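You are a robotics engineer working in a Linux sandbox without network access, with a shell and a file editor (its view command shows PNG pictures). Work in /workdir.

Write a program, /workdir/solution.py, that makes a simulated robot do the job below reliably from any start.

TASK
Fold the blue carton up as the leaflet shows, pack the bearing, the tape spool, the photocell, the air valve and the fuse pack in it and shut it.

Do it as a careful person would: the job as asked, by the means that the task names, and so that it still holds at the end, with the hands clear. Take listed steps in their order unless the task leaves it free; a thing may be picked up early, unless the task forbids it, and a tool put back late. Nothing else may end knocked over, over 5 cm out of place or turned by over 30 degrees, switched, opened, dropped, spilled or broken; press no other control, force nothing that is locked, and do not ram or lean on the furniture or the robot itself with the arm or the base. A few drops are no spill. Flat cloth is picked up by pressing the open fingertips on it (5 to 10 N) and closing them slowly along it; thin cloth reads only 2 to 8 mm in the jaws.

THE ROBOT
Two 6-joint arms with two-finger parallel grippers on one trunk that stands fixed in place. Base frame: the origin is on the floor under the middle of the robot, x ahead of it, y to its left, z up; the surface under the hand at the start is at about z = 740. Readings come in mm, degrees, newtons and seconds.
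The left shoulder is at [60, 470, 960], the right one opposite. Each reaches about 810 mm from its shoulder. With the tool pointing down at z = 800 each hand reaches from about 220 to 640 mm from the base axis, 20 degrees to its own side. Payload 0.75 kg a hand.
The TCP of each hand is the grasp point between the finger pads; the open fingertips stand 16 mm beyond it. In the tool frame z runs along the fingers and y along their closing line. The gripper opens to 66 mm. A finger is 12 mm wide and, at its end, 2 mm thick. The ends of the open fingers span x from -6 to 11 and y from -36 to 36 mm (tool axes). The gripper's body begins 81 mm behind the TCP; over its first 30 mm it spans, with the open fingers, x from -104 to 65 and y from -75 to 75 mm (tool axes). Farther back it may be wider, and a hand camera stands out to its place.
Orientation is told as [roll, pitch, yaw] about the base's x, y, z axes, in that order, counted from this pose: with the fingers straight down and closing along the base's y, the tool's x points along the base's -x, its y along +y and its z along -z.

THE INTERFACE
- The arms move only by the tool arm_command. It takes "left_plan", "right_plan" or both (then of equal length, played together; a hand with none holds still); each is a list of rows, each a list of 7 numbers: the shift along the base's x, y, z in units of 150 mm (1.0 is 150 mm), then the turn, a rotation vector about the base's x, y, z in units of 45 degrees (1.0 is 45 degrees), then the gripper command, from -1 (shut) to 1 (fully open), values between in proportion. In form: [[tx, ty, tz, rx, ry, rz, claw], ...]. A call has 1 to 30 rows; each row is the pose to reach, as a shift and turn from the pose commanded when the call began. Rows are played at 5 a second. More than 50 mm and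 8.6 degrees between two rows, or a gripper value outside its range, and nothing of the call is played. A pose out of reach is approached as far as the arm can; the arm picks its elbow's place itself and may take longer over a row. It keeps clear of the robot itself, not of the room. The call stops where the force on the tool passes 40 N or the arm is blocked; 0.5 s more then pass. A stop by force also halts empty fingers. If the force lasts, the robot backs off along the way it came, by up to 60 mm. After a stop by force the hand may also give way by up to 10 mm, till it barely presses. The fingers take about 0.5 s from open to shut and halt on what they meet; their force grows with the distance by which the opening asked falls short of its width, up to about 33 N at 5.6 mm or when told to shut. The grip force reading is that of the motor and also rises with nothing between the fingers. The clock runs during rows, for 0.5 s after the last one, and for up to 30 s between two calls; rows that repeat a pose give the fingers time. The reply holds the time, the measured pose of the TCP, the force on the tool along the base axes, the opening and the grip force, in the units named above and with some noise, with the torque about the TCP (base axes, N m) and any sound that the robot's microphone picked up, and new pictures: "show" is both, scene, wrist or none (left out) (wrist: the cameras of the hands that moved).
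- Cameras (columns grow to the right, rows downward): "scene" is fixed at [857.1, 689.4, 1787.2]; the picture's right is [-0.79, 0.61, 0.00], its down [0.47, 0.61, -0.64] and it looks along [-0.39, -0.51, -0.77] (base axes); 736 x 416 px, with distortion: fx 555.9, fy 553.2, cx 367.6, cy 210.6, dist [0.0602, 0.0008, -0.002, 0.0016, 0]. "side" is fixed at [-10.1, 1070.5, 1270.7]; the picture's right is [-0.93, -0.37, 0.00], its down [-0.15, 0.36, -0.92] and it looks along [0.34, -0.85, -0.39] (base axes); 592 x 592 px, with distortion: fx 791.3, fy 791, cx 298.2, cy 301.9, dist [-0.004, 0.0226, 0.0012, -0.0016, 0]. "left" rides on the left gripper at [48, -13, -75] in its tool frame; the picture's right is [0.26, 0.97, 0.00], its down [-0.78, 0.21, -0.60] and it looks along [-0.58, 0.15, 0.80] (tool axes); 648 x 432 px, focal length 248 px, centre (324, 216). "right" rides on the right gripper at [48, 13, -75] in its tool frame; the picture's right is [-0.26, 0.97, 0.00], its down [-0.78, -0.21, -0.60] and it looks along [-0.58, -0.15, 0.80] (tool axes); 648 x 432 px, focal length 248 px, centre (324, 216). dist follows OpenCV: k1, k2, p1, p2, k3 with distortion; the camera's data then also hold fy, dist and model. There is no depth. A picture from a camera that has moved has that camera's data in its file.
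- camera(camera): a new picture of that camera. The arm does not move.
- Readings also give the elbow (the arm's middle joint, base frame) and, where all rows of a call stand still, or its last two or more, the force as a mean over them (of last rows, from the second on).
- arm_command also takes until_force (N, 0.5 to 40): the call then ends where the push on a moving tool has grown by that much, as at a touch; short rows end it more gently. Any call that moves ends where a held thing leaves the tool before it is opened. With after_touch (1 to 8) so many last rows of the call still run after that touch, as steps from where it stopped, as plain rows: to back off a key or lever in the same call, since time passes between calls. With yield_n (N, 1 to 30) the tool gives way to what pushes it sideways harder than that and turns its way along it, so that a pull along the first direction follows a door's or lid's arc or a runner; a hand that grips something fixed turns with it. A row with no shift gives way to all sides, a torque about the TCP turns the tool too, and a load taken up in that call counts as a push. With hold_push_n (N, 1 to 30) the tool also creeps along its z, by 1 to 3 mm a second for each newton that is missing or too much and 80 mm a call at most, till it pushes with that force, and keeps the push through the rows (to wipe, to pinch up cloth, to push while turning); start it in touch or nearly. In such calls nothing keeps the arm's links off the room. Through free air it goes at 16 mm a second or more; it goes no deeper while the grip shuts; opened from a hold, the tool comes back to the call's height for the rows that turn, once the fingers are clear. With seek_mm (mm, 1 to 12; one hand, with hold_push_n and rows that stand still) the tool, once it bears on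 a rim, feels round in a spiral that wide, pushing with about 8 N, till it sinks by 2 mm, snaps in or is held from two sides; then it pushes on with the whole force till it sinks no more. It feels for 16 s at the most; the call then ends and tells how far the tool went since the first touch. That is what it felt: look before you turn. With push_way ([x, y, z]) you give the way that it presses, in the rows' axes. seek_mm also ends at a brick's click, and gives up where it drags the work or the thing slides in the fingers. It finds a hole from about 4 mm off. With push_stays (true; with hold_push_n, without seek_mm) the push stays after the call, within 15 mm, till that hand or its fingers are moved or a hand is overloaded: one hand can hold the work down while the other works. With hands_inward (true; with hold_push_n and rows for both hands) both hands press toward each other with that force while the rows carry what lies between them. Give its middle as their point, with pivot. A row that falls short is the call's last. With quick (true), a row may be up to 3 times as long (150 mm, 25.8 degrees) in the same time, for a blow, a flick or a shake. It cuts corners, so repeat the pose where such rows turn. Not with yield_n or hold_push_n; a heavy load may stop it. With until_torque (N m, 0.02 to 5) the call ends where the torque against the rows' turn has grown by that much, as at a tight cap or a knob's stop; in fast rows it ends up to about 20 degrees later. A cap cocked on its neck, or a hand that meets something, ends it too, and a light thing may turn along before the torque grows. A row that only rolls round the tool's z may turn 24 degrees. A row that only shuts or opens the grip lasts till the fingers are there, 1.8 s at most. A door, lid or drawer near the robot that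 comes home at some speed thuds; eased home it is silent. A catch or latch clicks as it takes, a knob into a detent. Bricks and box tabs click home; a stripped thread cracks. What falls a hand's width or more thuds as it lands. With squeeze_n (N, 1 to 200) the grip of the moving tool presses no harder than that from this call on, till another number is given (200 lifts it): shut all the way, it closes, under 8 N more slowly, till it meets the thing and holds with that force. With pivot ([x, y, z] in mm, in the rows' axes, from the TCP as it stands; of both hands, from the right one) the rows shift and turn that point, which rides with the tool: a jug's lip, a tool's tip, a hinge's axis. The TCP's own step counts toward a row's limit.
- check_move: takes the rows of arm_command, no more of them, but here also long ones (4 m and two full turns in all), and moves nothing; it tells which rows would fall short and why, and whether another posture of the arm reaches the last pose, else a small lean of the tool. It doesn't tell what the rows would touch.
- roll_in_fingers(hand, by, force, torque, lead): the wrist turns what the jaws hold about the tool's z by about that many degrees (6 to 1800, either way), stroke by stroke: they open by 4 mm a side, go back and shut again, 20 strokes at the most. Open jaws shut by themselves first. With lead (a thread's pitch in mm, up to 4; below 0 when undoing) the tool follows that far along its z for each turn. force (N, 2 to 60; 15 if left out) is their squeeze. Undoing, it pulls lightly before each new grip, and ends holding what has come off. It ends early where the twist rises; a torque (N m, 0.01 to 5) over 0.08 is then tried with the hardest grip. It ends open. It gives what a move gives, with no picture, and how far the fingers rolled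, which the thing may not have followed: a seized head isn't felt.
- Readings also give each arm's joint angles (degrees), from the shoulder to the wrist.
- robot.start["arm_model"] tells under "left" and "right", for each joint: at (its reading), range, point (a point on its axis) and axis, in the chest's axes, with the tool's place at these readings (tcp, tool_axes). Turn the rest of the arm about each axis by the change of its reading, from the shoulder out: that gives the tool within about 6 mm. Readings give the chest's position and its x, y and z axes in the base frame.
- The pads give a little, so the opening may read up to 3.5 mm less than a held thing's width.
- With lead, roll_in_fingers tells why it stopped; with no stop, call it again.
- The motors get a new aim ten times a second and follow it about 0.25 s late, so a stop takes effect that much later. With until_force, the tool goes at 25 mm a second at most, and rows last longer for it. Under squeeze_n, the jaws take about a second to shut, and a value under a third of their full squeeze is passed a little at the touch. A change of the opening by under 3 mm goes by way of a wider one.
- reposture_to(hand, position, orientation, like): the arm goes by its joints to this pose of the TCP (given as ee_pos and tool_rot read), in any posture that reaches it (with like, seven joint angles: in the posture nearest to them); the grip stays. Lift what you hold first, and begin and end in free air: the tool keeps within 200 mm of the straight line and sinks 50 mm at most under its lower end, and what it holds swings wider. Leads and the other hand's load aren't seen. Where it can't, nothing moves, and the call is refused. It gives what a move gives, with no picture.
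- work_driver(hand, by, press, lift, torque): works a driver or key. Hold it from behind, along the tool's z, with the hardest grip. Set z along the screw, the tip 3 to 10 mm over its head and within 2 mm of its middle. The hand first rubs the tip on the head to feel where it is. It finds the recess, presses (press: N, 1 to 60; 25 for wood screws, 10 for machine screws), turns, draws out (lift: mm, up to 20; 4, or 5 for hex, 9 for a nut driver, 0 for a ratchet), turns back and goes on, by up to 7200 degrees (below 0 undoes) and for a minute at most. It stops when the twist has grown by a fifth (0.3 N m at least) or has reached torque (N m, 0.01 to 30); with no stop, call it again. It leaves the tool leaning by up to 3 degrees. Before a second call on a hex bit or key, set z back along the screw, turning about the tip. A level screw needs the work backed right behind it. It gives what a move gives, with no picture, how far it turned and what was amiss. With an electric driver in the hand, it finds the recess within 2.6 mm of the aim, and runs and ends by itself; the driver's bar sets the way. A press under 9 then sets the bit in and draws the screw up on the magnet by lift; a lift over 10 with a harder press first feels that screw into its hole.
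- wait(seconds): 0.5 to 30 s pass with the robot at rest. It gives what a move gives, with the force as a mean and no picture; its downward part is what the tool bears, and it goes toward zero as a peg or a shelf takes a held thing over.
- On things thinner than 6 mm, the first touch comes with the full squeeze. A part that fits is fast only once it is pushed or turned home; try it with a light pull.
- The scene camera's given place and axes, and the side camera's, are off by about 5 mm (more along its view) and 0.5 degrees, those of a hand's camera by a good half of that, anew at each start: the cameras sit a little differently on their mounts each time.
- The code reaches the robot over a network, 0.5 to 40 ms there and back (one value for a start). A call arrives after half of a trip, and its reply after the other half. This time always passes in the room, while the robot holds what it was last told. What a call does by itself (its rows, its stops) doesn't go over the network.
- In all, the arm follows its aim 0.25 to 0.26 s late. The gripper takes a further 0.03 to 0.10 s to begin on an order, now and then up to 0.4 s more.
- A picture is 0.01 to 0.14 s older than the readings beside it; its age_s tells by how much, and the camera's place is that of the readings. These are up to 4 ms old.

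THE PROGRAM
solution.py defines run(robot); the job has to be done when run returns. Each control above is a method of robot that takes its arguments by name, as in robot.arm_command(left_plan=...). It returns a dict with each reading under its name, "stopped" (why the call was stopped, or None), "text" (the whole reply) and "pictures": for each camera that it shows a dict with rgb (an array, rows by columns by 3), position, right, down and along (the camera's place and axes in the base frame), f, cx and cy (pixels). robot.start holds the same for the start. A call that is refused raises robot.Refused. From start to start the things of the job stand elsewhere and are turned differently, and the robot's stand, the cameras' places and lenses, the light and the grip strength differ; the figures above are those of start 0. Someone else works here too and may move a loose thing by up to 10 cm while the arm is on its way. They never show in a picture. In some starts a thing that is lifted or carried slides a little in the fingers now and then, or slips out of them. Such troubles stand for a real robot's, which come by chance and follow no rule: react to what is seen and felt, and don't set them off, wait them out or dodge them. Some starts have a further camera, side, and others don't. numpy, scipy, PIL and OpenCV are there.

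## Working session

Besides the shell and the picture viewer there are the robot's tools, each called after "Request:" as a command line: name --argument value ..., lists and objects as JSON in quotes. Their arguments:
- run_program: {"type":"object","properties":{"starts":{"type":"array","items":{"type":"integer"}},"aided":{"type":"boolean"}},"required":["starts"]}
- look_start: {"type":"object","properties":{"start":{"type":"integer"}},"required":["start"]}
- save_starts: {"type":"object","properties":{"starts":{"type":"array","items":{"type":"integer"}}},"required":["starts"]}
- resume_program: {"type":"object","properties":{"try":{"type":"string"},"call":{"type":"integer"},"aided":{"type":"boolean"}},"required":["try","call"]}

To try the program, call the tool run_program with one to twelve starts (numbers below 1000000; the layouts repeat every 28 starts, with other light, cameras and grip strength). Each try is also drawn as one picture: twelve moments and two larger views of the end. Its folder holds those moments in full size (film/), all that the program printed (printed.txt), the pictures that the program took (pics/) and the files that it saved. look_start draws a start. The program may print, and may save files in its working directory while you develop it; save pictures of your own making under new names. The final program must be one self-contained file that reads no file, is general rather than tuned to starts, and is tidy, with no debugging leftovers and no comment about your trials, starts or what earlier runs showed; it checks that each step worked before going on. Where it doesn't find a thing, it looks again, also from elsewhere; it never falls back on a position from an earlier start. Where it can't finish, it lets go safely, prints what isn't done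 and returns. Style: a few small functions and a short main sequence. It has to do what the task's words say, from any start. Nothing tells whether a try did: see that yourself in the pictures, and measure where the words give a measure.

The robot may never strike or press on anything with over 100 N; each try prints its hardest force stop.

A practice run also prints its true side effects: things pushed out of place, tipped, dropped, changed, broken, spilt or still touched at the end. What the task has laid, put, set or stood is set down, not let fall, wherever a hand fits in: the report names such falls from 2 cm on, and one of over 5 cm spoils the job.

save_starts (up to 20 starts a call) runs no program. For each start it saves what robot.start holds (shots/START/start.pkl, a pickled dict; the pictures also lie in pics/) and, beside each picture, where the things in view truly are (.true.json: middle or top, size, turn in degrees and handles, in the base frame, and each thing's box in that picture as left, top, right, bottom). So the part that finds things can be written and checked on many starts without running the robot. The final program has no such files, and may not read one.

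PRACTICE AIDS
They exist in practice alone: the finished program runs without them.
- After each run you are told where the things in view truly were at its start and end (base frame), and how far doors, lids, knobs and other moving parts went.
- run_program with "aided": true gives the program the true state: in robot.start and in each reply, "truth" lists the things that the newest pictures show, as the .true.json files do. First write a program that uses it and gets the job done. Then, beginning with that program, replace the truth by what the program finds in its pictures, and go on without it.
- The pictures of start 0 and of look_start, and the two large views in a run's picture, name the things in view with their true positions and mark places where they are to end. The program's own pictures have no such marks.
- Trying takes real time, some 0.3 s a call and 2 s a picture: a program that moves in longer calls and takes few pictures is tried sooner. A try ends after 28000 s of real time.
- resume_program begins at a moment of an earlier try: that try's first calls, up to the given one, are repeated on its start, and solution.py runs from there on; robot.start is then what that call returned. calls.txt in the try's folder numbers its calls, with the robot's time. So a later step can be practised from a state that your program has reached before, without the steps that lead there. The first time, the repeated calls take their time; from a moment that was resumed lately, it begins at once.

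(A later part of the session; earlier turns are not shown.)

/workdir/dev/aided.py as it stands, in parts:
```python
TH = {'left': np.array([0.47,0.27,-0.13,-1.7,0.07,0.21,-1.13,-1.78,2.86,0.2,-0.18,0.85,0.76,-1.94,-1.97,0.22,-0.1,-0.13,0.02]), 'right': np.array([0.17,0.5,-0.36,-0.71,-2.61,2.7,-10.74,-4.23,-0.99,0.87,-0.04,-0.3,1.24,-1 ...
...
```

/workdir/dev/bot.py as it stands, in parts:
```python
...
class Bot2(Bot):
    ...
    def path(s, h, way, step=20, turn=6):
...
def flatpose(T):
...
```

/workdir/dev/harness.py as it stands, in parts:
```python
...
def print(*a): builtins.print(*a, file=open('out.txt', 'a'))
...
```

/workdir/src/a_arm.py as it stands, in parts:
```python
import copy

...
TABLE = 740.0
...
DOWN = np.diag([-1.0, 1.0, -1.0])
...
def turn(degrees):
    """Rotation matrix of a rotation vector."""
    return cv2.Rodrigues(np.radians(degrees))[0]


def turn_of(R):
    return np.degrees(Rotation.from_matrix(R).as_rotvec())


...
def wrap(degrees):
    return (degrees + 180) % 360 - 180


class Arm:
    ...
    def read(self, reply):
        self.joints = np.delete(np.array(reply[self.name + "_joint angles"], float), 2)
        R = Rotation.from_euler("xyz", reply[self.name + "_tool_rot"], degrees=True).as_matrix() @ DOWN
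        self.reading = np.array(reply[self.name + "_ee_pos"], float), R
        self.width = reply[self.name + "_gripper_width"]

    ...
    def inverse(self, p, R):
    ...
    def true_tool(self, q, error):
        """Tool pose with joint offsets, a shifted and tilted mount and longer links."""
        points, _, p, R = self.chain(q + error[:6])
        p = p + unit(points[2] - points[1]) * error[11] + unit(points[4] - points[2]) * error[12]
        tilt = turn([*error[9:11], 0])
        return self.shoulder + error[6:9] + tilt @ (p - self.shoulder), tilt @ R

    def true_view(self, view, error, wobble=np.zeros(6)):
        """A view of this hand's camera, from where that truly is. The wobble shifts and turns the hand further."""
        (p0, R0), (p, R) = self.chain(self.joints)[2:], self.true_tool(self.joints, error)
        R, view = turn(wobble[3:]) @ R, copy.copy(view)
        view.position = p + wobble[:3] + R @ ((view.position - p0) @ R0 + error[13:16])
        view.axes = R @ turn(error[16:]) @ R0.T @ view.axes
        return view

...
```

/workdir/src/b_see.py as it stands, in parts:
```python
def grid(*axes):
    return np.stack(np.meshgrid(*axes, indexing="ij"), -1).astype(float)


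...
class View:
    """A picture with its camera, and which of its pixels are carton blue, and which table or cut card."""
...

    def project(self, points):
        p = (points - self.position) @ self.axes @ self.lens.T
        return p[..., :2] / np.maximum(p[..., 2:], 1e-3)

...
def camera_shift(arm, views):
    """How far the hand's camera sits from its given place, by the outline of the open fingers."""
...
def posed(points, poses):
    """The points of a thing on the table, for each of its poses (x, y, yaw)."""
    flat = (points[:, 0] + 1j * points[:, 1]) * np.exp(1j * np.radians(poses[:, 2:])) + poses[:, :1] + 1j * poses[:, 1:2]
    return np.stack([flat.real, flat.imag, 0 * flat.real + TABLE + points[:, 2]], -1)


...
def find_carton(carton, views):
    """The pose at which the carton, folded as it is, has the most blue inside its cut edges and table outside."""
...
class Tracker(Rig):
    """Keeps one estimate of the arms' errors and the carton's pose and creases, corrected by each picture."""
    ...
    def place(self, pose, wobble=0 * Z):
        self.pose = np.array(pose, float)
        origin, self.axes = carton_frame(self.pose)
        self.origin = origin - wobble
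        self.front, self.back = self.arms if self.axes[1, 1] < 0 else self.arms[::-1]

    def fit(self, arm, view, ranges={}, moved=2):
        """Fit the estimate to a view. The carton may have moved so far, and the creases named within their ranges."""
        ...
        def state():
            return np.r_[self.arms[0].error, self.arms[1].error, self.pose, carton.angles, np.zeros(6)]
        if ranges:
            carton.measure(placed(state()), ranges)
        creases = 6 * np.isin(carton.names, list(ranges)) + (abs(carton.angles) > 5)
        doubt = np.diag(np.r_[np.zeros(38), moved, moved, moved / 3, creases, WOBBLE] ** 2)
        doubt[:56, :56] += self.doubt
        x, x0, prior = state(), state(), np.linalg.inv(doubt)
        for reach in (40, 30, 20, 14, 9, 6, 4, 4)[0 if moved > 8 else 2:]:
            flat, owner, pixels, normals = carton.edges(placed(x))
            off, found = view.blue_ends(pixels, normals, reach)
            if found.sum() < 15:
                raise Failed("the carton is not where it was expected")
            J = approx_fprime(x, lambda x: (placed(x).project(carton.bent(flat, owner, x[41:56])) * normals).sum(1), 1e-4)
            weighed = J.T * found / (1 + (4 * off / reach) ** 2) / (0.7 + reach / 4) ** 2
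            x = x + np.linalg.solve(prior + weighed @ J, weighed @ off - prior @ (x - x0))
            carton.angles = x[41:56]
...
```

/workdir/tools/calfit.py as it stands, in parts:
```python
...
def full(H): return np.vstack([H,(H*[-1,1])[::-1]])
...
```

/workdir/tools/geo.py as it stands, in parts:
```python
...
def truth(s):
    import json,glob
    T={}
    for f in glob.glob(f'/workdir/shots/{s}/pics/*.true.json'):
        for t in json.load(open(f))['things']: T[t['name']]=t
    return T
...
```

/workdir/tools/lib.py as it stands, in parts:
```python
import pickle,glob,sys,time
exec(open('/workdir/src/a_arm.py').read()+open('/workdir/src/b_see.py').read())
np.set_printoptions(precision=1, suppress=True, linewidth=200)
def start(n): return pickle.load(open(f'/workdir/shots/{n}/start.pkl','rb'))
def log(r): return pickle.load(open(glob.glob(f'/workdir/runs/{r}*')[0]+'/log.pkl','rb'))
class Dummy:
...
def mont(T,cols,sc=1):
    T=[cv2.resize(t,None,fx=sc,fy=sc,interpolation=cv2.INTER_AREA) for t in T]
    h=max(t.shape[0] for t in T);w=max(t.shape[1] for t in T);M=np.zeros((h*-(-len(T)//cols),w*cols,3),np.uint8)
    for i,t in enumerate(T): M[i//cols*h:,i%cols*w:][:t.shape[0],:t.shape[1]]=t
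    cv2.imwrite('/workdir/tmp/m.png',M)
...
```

```bash
cd /workdir && cat >> tools/lib.py <<'EOF'
sys.path[:0]=['/workdir/tools'];import geo
def survey(n,verbose=0):
    L=pickle.load(open(f'/workdir/runs/047_start{n}/log.pkl','rb'));t=Tracker(Dummy(L[0]['r']));P=L[0]['r']['pictures']
    t.place(find_carton(t.carton,[View(P[k]) for k in('scene','left','right')]));out=[];st=[]
    for a in t.arms:
        a.read(L[3]['r']);a.error[13:16]=camera_shift(a,[View(P[a.name]),View(L[3]['r']['pictures'][a.name])])
    t.doubt[38:41,38:41]=np.diag([15,15,3.])**2
    for i,e in enumerate(L[3:]):
        for a in t.arms:
            a.read(e['r']);v=View(e['r']['pictures'][a.name])
            try: w=t.fit(a,v,moved=0);st.append(t.stats[:2])
            except Failed: st.append(None)
    for e in L[3:]:
        for a in t.arms: a.read(e['r']);out.append(a.true_view(View(e['r']['pictures'][a.name]),a.error))
    x,y,a=geo.flatpose(geo.truth(n))
    if verbose: print(n,np.r_[t.pose[:2]-[x,y],wrap(t.pose[2]-np.degrees(a))],' '.join(f'{s[0]}/{s[1]}' if s else '-' for s in st))
    return t,out
EOF
python3 - <<'EOF'
s=open('/workdir/src/b_see.py').read()
s=s.replace("[0 if moved > 8 else 2:]","[0 if doubt.diagonal()[[own + 4, 38]].max() > 5 else 2:]")
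open('/workdir/src/b_see.py','w').write(s)
EOF
cat > tmp/t5.py <<'EOF'
exec(open('/workdir/tools/lib.py').read());TH=pickle.load(open('tmp/th.pkl','rb'))
for n in (1,3,4,8,9,15,18,23,24,26):
    t,V=survey(n,1)
    if n in(3,15):
        for a in t.arms:
            for p in([400,0,760],[300,350*a.side,760],[600,300*a.side,760]):
                q=a.inverse(np.array(p,float),DOWN)[0];(p0,R0),(p1,R1)=a.true_tool(q,a.error),a.true_tool(q,TH[n,a.name]);print(p0-p1,round(np.linalg.norm(turn_of(R0@R1.T)),1),end=' ')
            print()
    if n==23: mont([(v.rgb-8).astype(np.uint8)[...,::-1] for v in V[::2]+V[1::2]],5,.5)
EOF
python3 tmp/t5.py
```

```text
1 [-1.2  0.2  0.1] 107/107 196/194 - 97/97 37/37 176/175 346/337 206/206 200/190 161/148
3 [5.2 2.6 0.4] 96/95 176/176 28/29 - 47/47 94/94 288/271 242/241 179/168 222/213
[4.8 3.2 0.7] 0.4 [ 2.8  2.5 -0.5] 0.5 [2.9 4.4 0.7] 0.4 
[5.6 2.5 0.4] 0.4 [7.3 2.1 2.5] 0.5 [7.  3.8 2.9] 0.6 
4 [1.  4.5 0.5] 153/143 153/153 71/61 - 125/125 46/46 229/216 260/251 166/140 163/161
8 [ 1.1 -3.7 -0. ] 105/105 125/125 84/77 122/122 122/122 210/209 357/345 242/240 233/199 260/247
9 [ 2.6  0.9 -0.1] 171/158 119/119 36/36 - 124/113 47/47 204/204 292/290 182/160 153/153
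15 [-0.6 -4.3 -0.6] 162/158 106/106 66/66 28/28 117/86 150/149 255/250 263/262 216/206 221/219
[-1.5 -3.5  1. ] 0.6 [ 1.7 -3.   0.2] 0.7 [ 1.  -6.   1.8] 0.7 
[-0.2 -3.2  1.1] 0.5 [-4.4 -2.5  2. ] 0.7 [-3.4 -5.2  3.4] 0.8 
18 [ 3.4  1.  -0.2] 147/142 138/138 57/53 - 94/94 99/99 242/226 265/256 189/161 213/209
23 [-1.  -3.3 -0.2] 86/86 214/203 82/82 154/154 97/98 217/216 346/343 218/210 220/204 281/255
24 [-0.8  3.9  0.1] 158/147 89/89 106/96 40/40 183/171 115/115 230/218 284/274 243/220 259/254
26 [ 0.9  0.3 -0. ] 62/61 206/196 33/33 154/145 52/52 228/218 309/301 187/187 243/242 275/271
```

View /workdir/tmp/m.png

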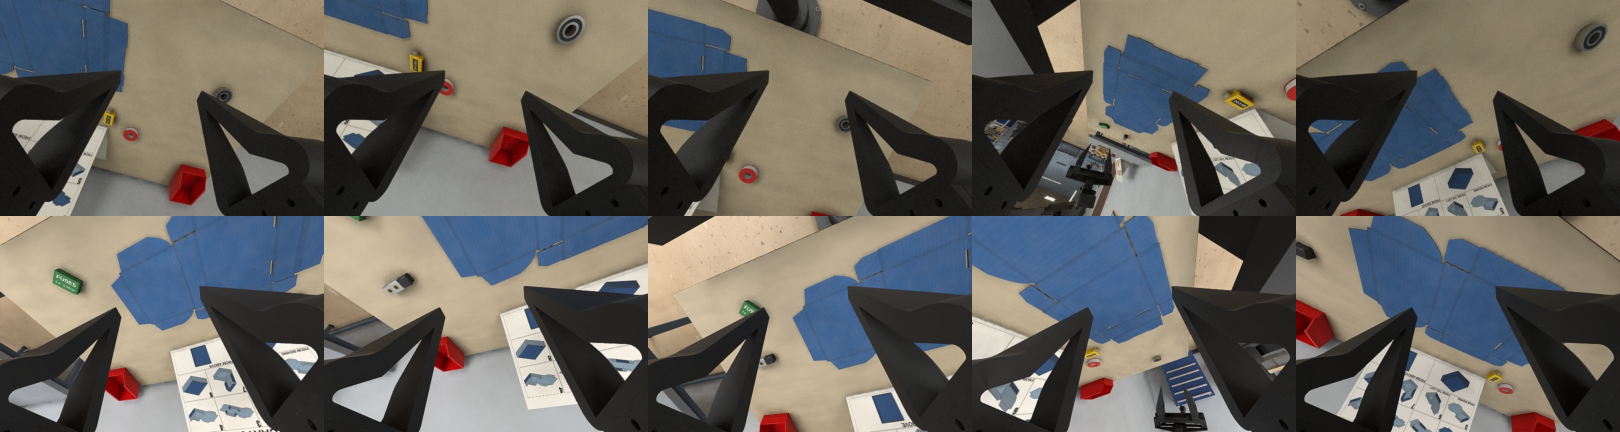

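```bash
cd /workdir && cat > tmp/t6.py <<'EOF'
exec(open('/workdir/tools/lib.py').read())
D={}
N=['bearing','tape spool','photocell','air valve','fuse pack'];rows={k:[] for k in N}
for n in (1,3,4,8,9,15,18,23,24,26):
    t,V=survey(n);D[n]=(t.pose,[v.__dict__ for v in V]);T=geo.truth(n)
    for k in N:
        c=np.array(T[k]['centre']);ok=[(np.linalg.norm(v.position-c),i) for i,v in enumerate(V) if (lambda u:40<u[0]<610 and 30<u[1]<140 or 250<u[0]<390 and 30<u[1]<330)(v.project(c))]
        for d,i in (sorted(ok)*2)[:2]:
            v=V[i];u=v.project(c);s=int(32000/d);rows[k].append(cv2.resize(cv2.getRectSubPix((v.rgb-8).astype(np.uint8),(s,s),tuple(u)),(84,84),interpolation=cv2.INTER_CUBIC)[...,::-1])
        if not ok: print(n,k,'unseen');rows[k]+=[np.zeros((84,84,3),np.uint8)]*2
mont(sum(rows.values(),[]),20);pickle.dump(D,open('tmp/views.pkl','wb'))
EOF
python3 tmp/t6.py
```

```text
3 photocell unseen
```

View /workdir/tmp/m.png

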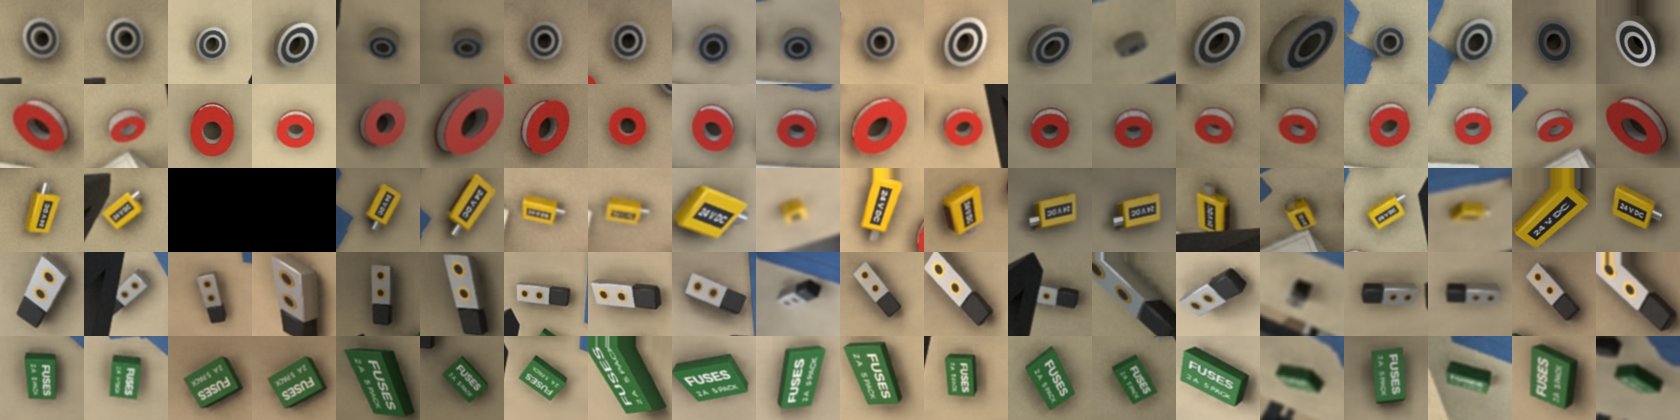

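```bash
cd /workdir && cat >> tools/lib.py <<'EOF'
def views():
    out={}
    for n,(p,V) in pickle.load(open('/workdir/tmp/views.pkl','rb')).items():
        out[n]=[]
        for d in V: v=View.__new__(View);v.__dict__.update(d);out[n].append(v)
    return out
EOF
cat > tmp/t7.py <<'EOF'
exec(open('/workdir/tools/lib.py').read());D=views();T=[]
for k,h in zip(['bearing','tape spool','photocell','air valve','fuse pack'],(18,18,19,21,19)):
    A=[]
    for n in (1,9,26):
        t=geo.truth(n)[k];c=np.array(t['centre']);G=grid(range(-45,46),range(-45,46),[h]).reshape(-1,3);P=posed(G,np.array([[*c[:2],t['yaw']]]))[0].reshape(91,91,3).transpose(1,0,2)
        for v in D[n]:
            u=v.project(c)
            if 60<u[0]<590 and 40<u[1]<125:
                im=cv2.remap(v.rgb,v.project(P).astype(np.float32),None,1)/np.median(v.rgb[v.warm],0);A.append(im)
    M=np.median(A,0);T.append(cv2.resize(np.clip(M*[170,155,130],0,255).astype(np.uint8)[...,::-1],None,fx=3,fy=3));print(k,len(A),[(x,list((100*M[45+(k in('photocell','fuse pack') and x<0)*13,45+x]).astype(int).tolist())) for x in(-35,-21,-16,-11,0,25,35)])
mont(T,5)
EOF
python3 tmp/t7.py
```

```text
bearing 4 [(-35, [82, 82, 82]), (-21, [68, 70, 77]), (-16, [43, 47, 56]), (-11, [56, 58, 65]), (0, [20, 20, 20]), (25, [64, 66, 72]), (35, [83, 84, 84])]
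tape spool 3 [(-35, [89, 88, 87]), (-21, [100, 34, 37]), (-16, [100, 34, 37]), (-11, [61, 35, 37]), (0, [41, 42, 48]), (25, [94, 35, 37]), (35, [81, 79, 78])]
photocell 4 [(-35, [87, 85, 83]), (-21, [122, 108, 28]), (-16, [122, 108, 28]), (-11, [123, 110, 30]), (0, [71, 76, 91]), (25, [60, 59, 57]), (35, [87, 86, 86])]
air valve 3 [(-35, [107, 115, 136]), (-21, [109, 100, 79]), (-16, [106, 115, 137]), (-11, [114, 109, 119]), (0, [88, 79, 57]), (25, [36, 39, 47]), (35, [36, 38, 46])]
fuse pack 4 [(-35, [72, 72, 71]), (-21, [46, 74, 61]), (-16, [43, 72, 56]), (-11, [34, 67, 47]), (0, [41, 69, 54]), (25, [34, 68, 46]), (35, [54, 62, 56])]
```

View /workdir/tmp/m.png

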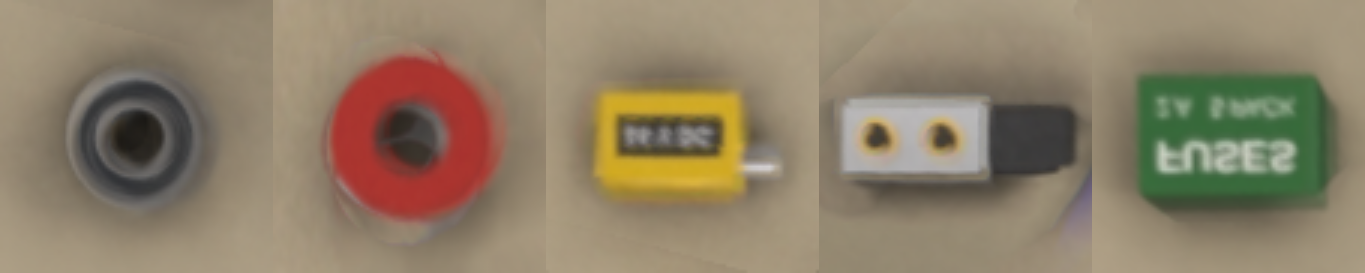

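```bash
cd /workdir && cat > src/b_things.py <<'EOF'


class Part:
    """A part to pack. Its top is told by patches (x, radius or half sizes, colour in percent of the table's)."""

    def __init__(self, name, size, slot, *patches):
        self.name, self.slot, self.patches = name, np.array(slot, float), patches
        self.length, self.width, self.height = size
        self.round, self.pose = self.length == self.width, None

    def stencil(self, yaw, step):
        n = int((self.length / 2 + 9) / step)
        x, y = np.moveaxis(step * grid(*[range(-n, n + 1)] * 2) @ turn(Z * yaw)[:2, :2], 2, 0)
        colours = np.full((*x.shape, 3), 85.0)
        for middle, half, colour in self.patches:
            colours[np.hypot(x - middle, y) < half if np.isscalar(half) else (abs(x - middle) < half[0]) & (abs(y) < half[1])] = colour
        return hues(colours / 100)

    def matches(self, view, middle, half, step, yaws):
        """Poses about the middle, and how like the part the view is at each."""
        places = grid(*(m + np.arange(-h, h, step) for m, h in zip(middle, half)), [TABLE + self.height])[:, :, 0]
        top = cv2.remap(view.shades, view.project(places).astype(np.float32), None, cv2.INTER_LINEAR, borderValue=(1, 1, 1))
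        top = hues(top)
        scores = np.dstack([cv2.matchTemplate(top, self.stencil(yaw, step), cv2.TM_CCOEFF_NORMED) for yaw in yaws])
        n = (len(top) - len(scores)) // 2
        plain = cv2.blur(abs(top).max(2), (n, n))[n:-n, n:-n, None] < 0.25
        return grid(places[n:-n, 0, 0], places[0, n:-n, 1], yaws), np.where(plain, 0, scores)


def hues(shades):
    """Colours on a scale on which hue counts for more than brightness."""
    light = np.log(shades)
    return cv2.GaussianBlur((3 * light - 2.4 * light.mean(2, keepdims=True)).astype(np.float32), (0, 0), 0.6)


def parts():
    steel, black, brass = (85, 88, 100), (33, 35, 42), (120, 105, 65)
    return [Part("tape spool", (54, 54, 18), (-52, -25, 90), (0, 27, (100, 34, 37)), (0, 12, (50, 50, 56))),
            Part("bearing", (47, 47, 18), (8, -25, 90), (0, 23.5, steel), (0, 18.5, (40, 44, 54)), (0, 13, steel),
                 (0, 9, (28, 28, 28))),
            Part("photocell", (60, 32, 19), (60, -25, 90), (24, (6, 4), steel), (-6, (24, 16), (122, 108, 28)),
                 (-6, (17, 7), (50, 52, 58))),
            Part("air valve", (78, 26, 21), (-40, 42, 0), (-14, (25, 13), (100, 106, 126)), (25, (14, 11), black),
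                 (-26, 6.5, brass), (-26, 4, black), (-4, 6.5, brass), (-4, 4, black)),
            Part("fuse pack", (60, 40, 19), (44, 42, 0), (0, (30, 20), (38, 69, 50)))]
EOF
python3 - <<'EOF'
s=open('/workdir/src/b_see.py').read()
s=s.replace('''
    def project(self, points):''','''
    @functools.cached_property
    def shades(self):
        """The colours as shares of the table's colour, with the carton painted out."""
        table = np.median(self.rgb[self.warm], 0) if self.warm.any() else 160
        return np.where(self.blue[..., None], 0.85, self.rgb / table).astype(np.float32)

    def project(self, points):''',1)
open('/workdir/src/b_see.py','w').write(s)
EOF
sed -i 's/^import copy/import copy\nimport functools/' src/a_arm.py
cat > tmp/t8.py <<'EOF'
exec(open('/workdir/tools/lib.py').read());exec(open('/workdir/src/b_things.py').read());D=views()
np.set_printoptions(precision=2)
for p in parts():
    A=[];E=[];t0=time.time()
    for n in D:
        t=geo.truth(n)[p.name];c=np.array(t['centre']);S=[]
        for v in D[n]+[View(start(n)['pictures']['scene'])]:
            G,s=p.matches(v,(490,0),(340,660),3,[0] if p.round else range(0,360,20));s=s.max(2);S.append(s);near=np.linalg.norm(G[:,:,0,:2]-c[:2],axis=2)<35
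            u=v.project(c)
            if 120<u[0]<530 and 40<u[1]<135 and v.position[2]<1200:
                G2,s2=p.matches(v,c,(70,70),1.5,[0] if p.round else range(0,360,4));b=G2.reshape(-1,3)[s2.argmax()];E.append([*(b[:2]-c[:2]),0 if p.round else wrap(2*(b[2]-t['yaw']))/2,s2.max()])
        S=np.array(S);M=np.sort([cv2.dilate(s,np.ones((5,5))) for s in S],0)[-2:].mean(0)
        A.append([S[:,near].max(),S[:,~near].max(),M[near].max(),M[~near].max()])
    A=np.array(A);E=np.array(E);print(p.name,'single',A[:,0].min().round(2),A[:,1].max().round(2),'top2',A[:,2].min().round(2),A[:,3].max().round(2),(A[:,2]-A[:,3]).min().round(2),'fine',abs(E).max(0)[:3],E[:,3].min().round(2),round((time.time()-t0)/10,1))
EOF
python3 tmp/t8.py
```

```text
tape spool single 0.93 0.58 top2 0.92 0.5 0.44 fine [5. 5. 0.] 0.89 0.4
bearing single 0.87 0.59 top2 0.83 0.58 0.27 fine [3.5 5.  0. ] 0.85 0.3
photocell single 0.72 0.61 top2 0.71 0.6 0.12 fine [ 4.  11.5  4. ] 0.72 3.0
air valve single 0.71 0.63 top2 0.7 0.6 0.11 fine [5.5 6.5 3. ] 0.72 2.9
fuse pack single 0.72 0.78 top2 0.65 0.7 0.0 fine [ 9.5 17.   9. ] 0.63 2.8
```

```bash
cd /workdir && ls && ls src dev tools && cat src/a_arm.py
```

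```text
dev
mk.sh
out.sh
pics
runs
shots
solution.py
src
start0
tmp
tools
dev:
aided.py
base.py
bot.py
e1.py
e10.py
e11.py
e12.py
e13.py
e2.py
e3.py
e4.py
e5.py
e6.py
e7.py
e8.py
e9.py
f1.py
f2.py
f3.py
f4.py
f5.py
f6.py
f7.py
f8.py
f9.py
g1.py
harness.py
head3.py
kin.py
old_job.py
state.py
tail.py

src:
a_arm.py
b_see.py
b_things.py
c_job.py

tools:
ba.py
calfit.py
carve.py
errm.py
frc.py
geo.py
jdump.py
jfit.py
lib.py
lip.py
mock.py
mont.py
nl.py
pv.py
st.py
trk.py
import copy
import functools

import cv2
import numpy as np
from scipy.ndimage import map_coordinates
from scipy.optimize import approx_fprime
from scipy.spatial.transform import Rotation

X, Y, Z = np.eye(3)
TABLE = 740.0
OPEN = 66.0
DOWN = np.diag([-1.0, 1.0, -1.0])
TIP = np.array([4.0, 0.0, 16.0])
LINKS = np.array([[0, 0, 0], [59.55, 0, 300], [0, 0, 200], [0, 0, 100], [0, 0, 104.7], [0, 0, 95]])
LIMITS = np.array([[-175, -104, 2, -175, -105, -175], [175, 70, 178, 175, 126, 175]])
STIFFNESS = np.radians([75, 275, 290, 76, 160, 10.4])


class Failed(Exception):
    """A step did not do what it should."""


def unit(v):
    return v / np.linalg.norm(v, axis=-1, keepdims=True)


def turn(degrees):
    """Rotation matrix of a rotation vector."""
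    return cv2.Rodrigues(np.radians(degrees))[0]


def turn_of(R):
    return np.degrees(Rotation.from_matrix(R).as_rotvec())


def arc(a, b, degrees):
    """The direction so many degrees from a toward b."""
    return a * np.cos(np.radians(degrees)) + b * np.sin(np.radians(degrees))


def wrap(degrees):
    return (degrees + 180) % 360 - 180


class Arm:
    """One arm. Moves are queued in true coordinates, with sag, friction and a wanted push fed forward."""

    def __init__(self, name, reply):
        self.name, self.side = name, 1 if name == "left" else -1
        self.shoulder = np.array([60.0, 470.0 * self.side, 960.0])
        self.error = np.zeros(19)
        self.read(reply)
        self.sent = self.reading
        self.q, self.way, self.push = self.joints, np.zeros(6), np.zeros(3)
        self.gap, self.point, self.finger = OPEN, TIP, 0
        self.rows, self.lags = [], []

    def read(self, reply):
        self.joints = np.delete(np.array(reply[self.name + "_joint angles"], float), 2)
        R = Rotation.from_euler("xyz", reply[self.name + "_tool_rot"], degrees=True).as_matrix() @ DOWN
        self.reading = np.array(reply[self.name + "_ee_pos"], float), R
        self.width = reply[self.name + "_gripper_width"]

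    def chain(self, q):
        """Joint points, joint axes, TCP and tool axes of the nominal arm."""
        p, R, points, axes = self.shoulder, np.eye(3), [], []
        roll = -self.side * Z
        for angle, axis, link in zip(q, (roll, Y, Y, roll, Y, roll), LINKS):
            points.append(p)
            axes.append(R @ axis)
            R = R @ turn(axis * angle)
            p = p + R @ link
        return np.array(points), np.array(axes), p, R

    def inverse(self, p, R):
        wrist = p - LINKS[4:, 2].sum() * R[:, 2] - self.shoulder
        a, b, d = np.linalg.norm(LINKS[1]), LINKS[2:4, 2].sum(), np.linalg.norm(wrist)
        if d > a + b - 1:
            raise Failed("out of reach")
        kink = np.arctan2(LINKS[1, 0], LINKS[1, 2])
        q1 = np.arctan2(wrist[1], wrist[0])
        q2 = np.arccos(wrist[2] / d) - np.arccos((a * a + d * d - b * b) / (2 * a * d)) - kink
        q3 = np.pi - np.arccos((a * a + b * b - d * d) / (2 * a * b)) + kink
        M = Rotation.from_euler("ZY", [q1, q2 + q3]).as_matrix().T @ R
        q4, q5, q6 = np.arctan2(M[1, 2], M[0, 2]), np.arccos(min(M[2, 2], 1)), np.arctan2(M[2, 1], -M[2, 0])
        both = np.degrees([[q1, q2, q3, q4, q5, q6], [q1, q2, q3, q4 + np.pi, -q5, q6 + np.pi]])
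        return wrap(both * [-self.side, 1, 1, -self.side, 1, -self.side])

    def true_tool(self, q, error):
        """Tool pose with joint offsets, a shifted and tilted mount and longer links."""
        points, _, p, R = self.chain(q + error[:6])
        p = p + unit(points[2] - points[1]) * error[11] + unit(points[4] - points[2]) * error[12]
        tilt = turn([*error[9:11], 0])
        return self.shoulder + error[6:9] + tilt @ (p - self.shoulder), tilt @ R

    def true_view(self, view, error, wobble=np.zeros(6)):
        """A view of this hand's camera, from where that truly is. The wobble shifts and turns the hand further."""
        (p0, R0), (p, R) = self.chain(self.joints)[2:], self.true_tool(self.joints, error)
        R, view = turn(wobble[3:]) @ R, copy.copy(view)
        view.position = p + wobble[:3] + R @ ((view.position - p0) @ R0 + error[13:16])
        view.axes = R @ turn(error[16:]) @ R0.T @ view.axes
        return view

    def offset(self, gap):
        return self.point + Y * self.finger * gap / 2

    def aim(self):
        """Where the working point is wanted, and the tool's axes."""
        p, R = self.true_tool(self.q, self.error)
        return p + R @ self.offset(self.gap), R

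    def tip(self):
        """Where the working point is."""
        p, R = self.true_tool(self.joints, self.error)
        return p + self.reading[0] - self.chain(self.joints)[2] + R @ self.offset(self.width)

    def solve(self, p, R, gap, near=None):
        """Joint readings that truly put the working point at p."""
        p = p - R @ self.offset(gap)
        p1, R1 = p, R
        for _ in range(3):
            both = self.inverse(p1, R1) - self.error[:6]
            q = both[0 if near is None else np.abs(both - near).sum(1).argmin()]
            p2, R2 = self.true_tool(q, self.error)
            p1, R1 = p1 + p - p2, R @ R2.T @ R1
        if (q < LIMITS[0]).any() or (q > LIMITS[1]).any():
            raise Failed("beyond a joint's range")
        return q

    def loads(self):
        """Per joint, the terms that its lag is made of: offset, weight, friction and friction under weight."""
        points, axes, _, R = self.chain(self.q)
        masses = (points[1] + points[2]) / 2, (points[2] + points[4]) / 2, points[4] + R @ [-12, 0, 100]
        weight = np.zeros(6)
        for mass, n in zip(masses, (2, 3, 6)):
            weight[:n] += (np.cross(mass - points[:n], -0.00785 * Z) * axes[:n]).sum(1)
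        return np.stack([np.ones(6), weight, -self.way, -self.way * abs(weight)], 1)

    def lag(self):
        """How far each joint will rest from its command, by a prior and by the free moves so far."""
        prior = np.array([[0, 0, .11, 0], [.1, .11, .15, .08], [.1, .11, .15, .1],
                          [0, .55, .23, 0], [0, .55, .2, 0], [0, 0, .2, 0]])
        A = np.tile(np.diag((0.12 / np.array([.15, .05, .12, .03])) ** 2), (6, 1, 1))
        b = np.einsum("jab,jb->ja", A, prior)
        for loads, lag in self.lags:
            loads = loads * (abs(loads[:, 2:3]) > 0.95)
            A, b = A + loads[:, :, None] * loads[:, None], b + loads * lag[:, None]
        return (self.loads() * np.linalg.solve(A, b[..., None])[..., 0]).sum(1)

    def queue(self, q, gap, push):
        self.way = np.clip(self.way + (q - self.q) / 0.1, -1, 1)
        self.q, self.gap, self.push = q, gap, push
        points, axes, p, R = self.chain(q)
        torque = np.cross(axes, p + R @ self.offset(gap) - points) @ push / 1000
        p, R = self.chain(q - self.lag() + torque / STIFFNESS)[2:]
        p0, R0 = self.rows[-1][:2] if self.rows else self.sent
        spin = turn_of(R @ R0.T)
        n = int(max(np.linalg.norm(p - p0) / 48, np.linalg.norm(spin) / 8.4)) + 1
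        self.rows += [(p0 + (p - p0) * k / n, turn(spin * k / n) @ R0, gap) for k in range(1, n + 1)]

    def to(self, p=None, R=None, gap=None, push=None, step=20, rows=1):
        """Queue a straight move; what is left out stays."""
        (p0, R0), gap0, push0 = self.aim(), self.gap, self.push
        p, R, gap, push = (old if new is None else new for old, new in zip((p0, R0, gap0, push0), (p, R, gap, push)))
        spin = turn_of(R @ R0.T)
        n = max(rows, int(max(np.linalg.norm(p - p0) / step, np.linalg.norm(spin) / 7)) + 1)
        for k in np.arange(1, n + 1) / n:
            g = gap0 + (gap - gap0) * k
            self.queue(self.solve(p0 + (p - p0) * k, turn(spin * k) @ R0, g, self.q), g, push0 + (push - push0) * k)

    def by(self, shift, **more):
        self.to(self.aim()[0] + shift, **more)

    def fly(self, p, R, gap, bulge=0 * Z):
        """Queue a move by the joints through free air, bowed out by bulge and easing in at its end."""
        q0, q1 = self.q, self.solve(p, R, gap)
        p, R = self.true_tool((q0 + q1) / 2, self.error)
        bow = (self.inverse(p + bulge, R)[0] - self.inverse(p, R)[0]) * [1, 1, 1, 0, 0, 0]

        def joints(k):
            return q0 + (q1 - q0) * k + 4 * k * (1 - k) * bow
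        poses = [self.chain(joints(k))[2:] for k in np.linspace(0, 1, 9)]
        n = int(8 * max(max(np.linalg.norm(a[0] - b[0]) / 42, np.linalg.norm(turn_of(a[1] @ b[1].T)) / 8)
                        for a, b in zip(poses, poses[1:]))) + 1
        for k in [*range(1, n), n - 0.4, n - 0.1, n]:
            self.queue(joints(k / n), gap, 0 * Z)


class Rig:
    """The robot with its two arms."""

    def __init__(self, robot):
        self.robot = robot
        self.arms = [Arm(name, robot.start) for name in ("left", "right")]

    def play(self, free=False, **options):
        """Play what the arms have queued, together. Moves that end in free air teach the joints' lag."""
        moving = [arm for arm in self.arms if arm.rows]
        while n := min(30, max(len(arm.rows) for arm in self.arms)):
            plans = {}
            for arm in (arm for arm in moving if arm.rows):
                rows, arm.rows = (arm.rows + arm.rows[-1:] * n)[:n], arm.rows[n:]
                p0, R0 = arm.sent
                plans[arm.name + "_plan"] = [np.r_[(p - p0) / 150, turn_of(R @ R0.T) / 45, gap / 33 - 1].tolist()
                                             for p, R, gap in rows]
                arm.sent = rows[-1][:2]
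            reply = self.robot.arm_command(**plans, **options)
            for arm in self.arms:
                arm.read(reply)
            if reply["stopped"] or "out of reach" in reply["text"]:
                raise Failed("the arm was stopped")
        for arm in moving if free else ():
            lags = arm.joints - arm.inverse(*arm.sent)
            arm.lags += [(arm.loads(), lag) for lag in lags if np.abs(lag - arm.lag()).max() < 1]
        return reply

    def repose(self, arm, p):
        """Bring an arm to a pose with the fingers down, at which its command is known exactly."""
        arm.q, arm.push, arm.sent = arm.inverse(p, DOWN)[0], 0 * Z, (p, DOWN)
        arm.read(self.robot.reposture_to(hand=arm.name, position=p.tolist(), orientation=[0, 0, 0],
                                         like=np.insert(arm.q, 2, 0).tolist()))
```

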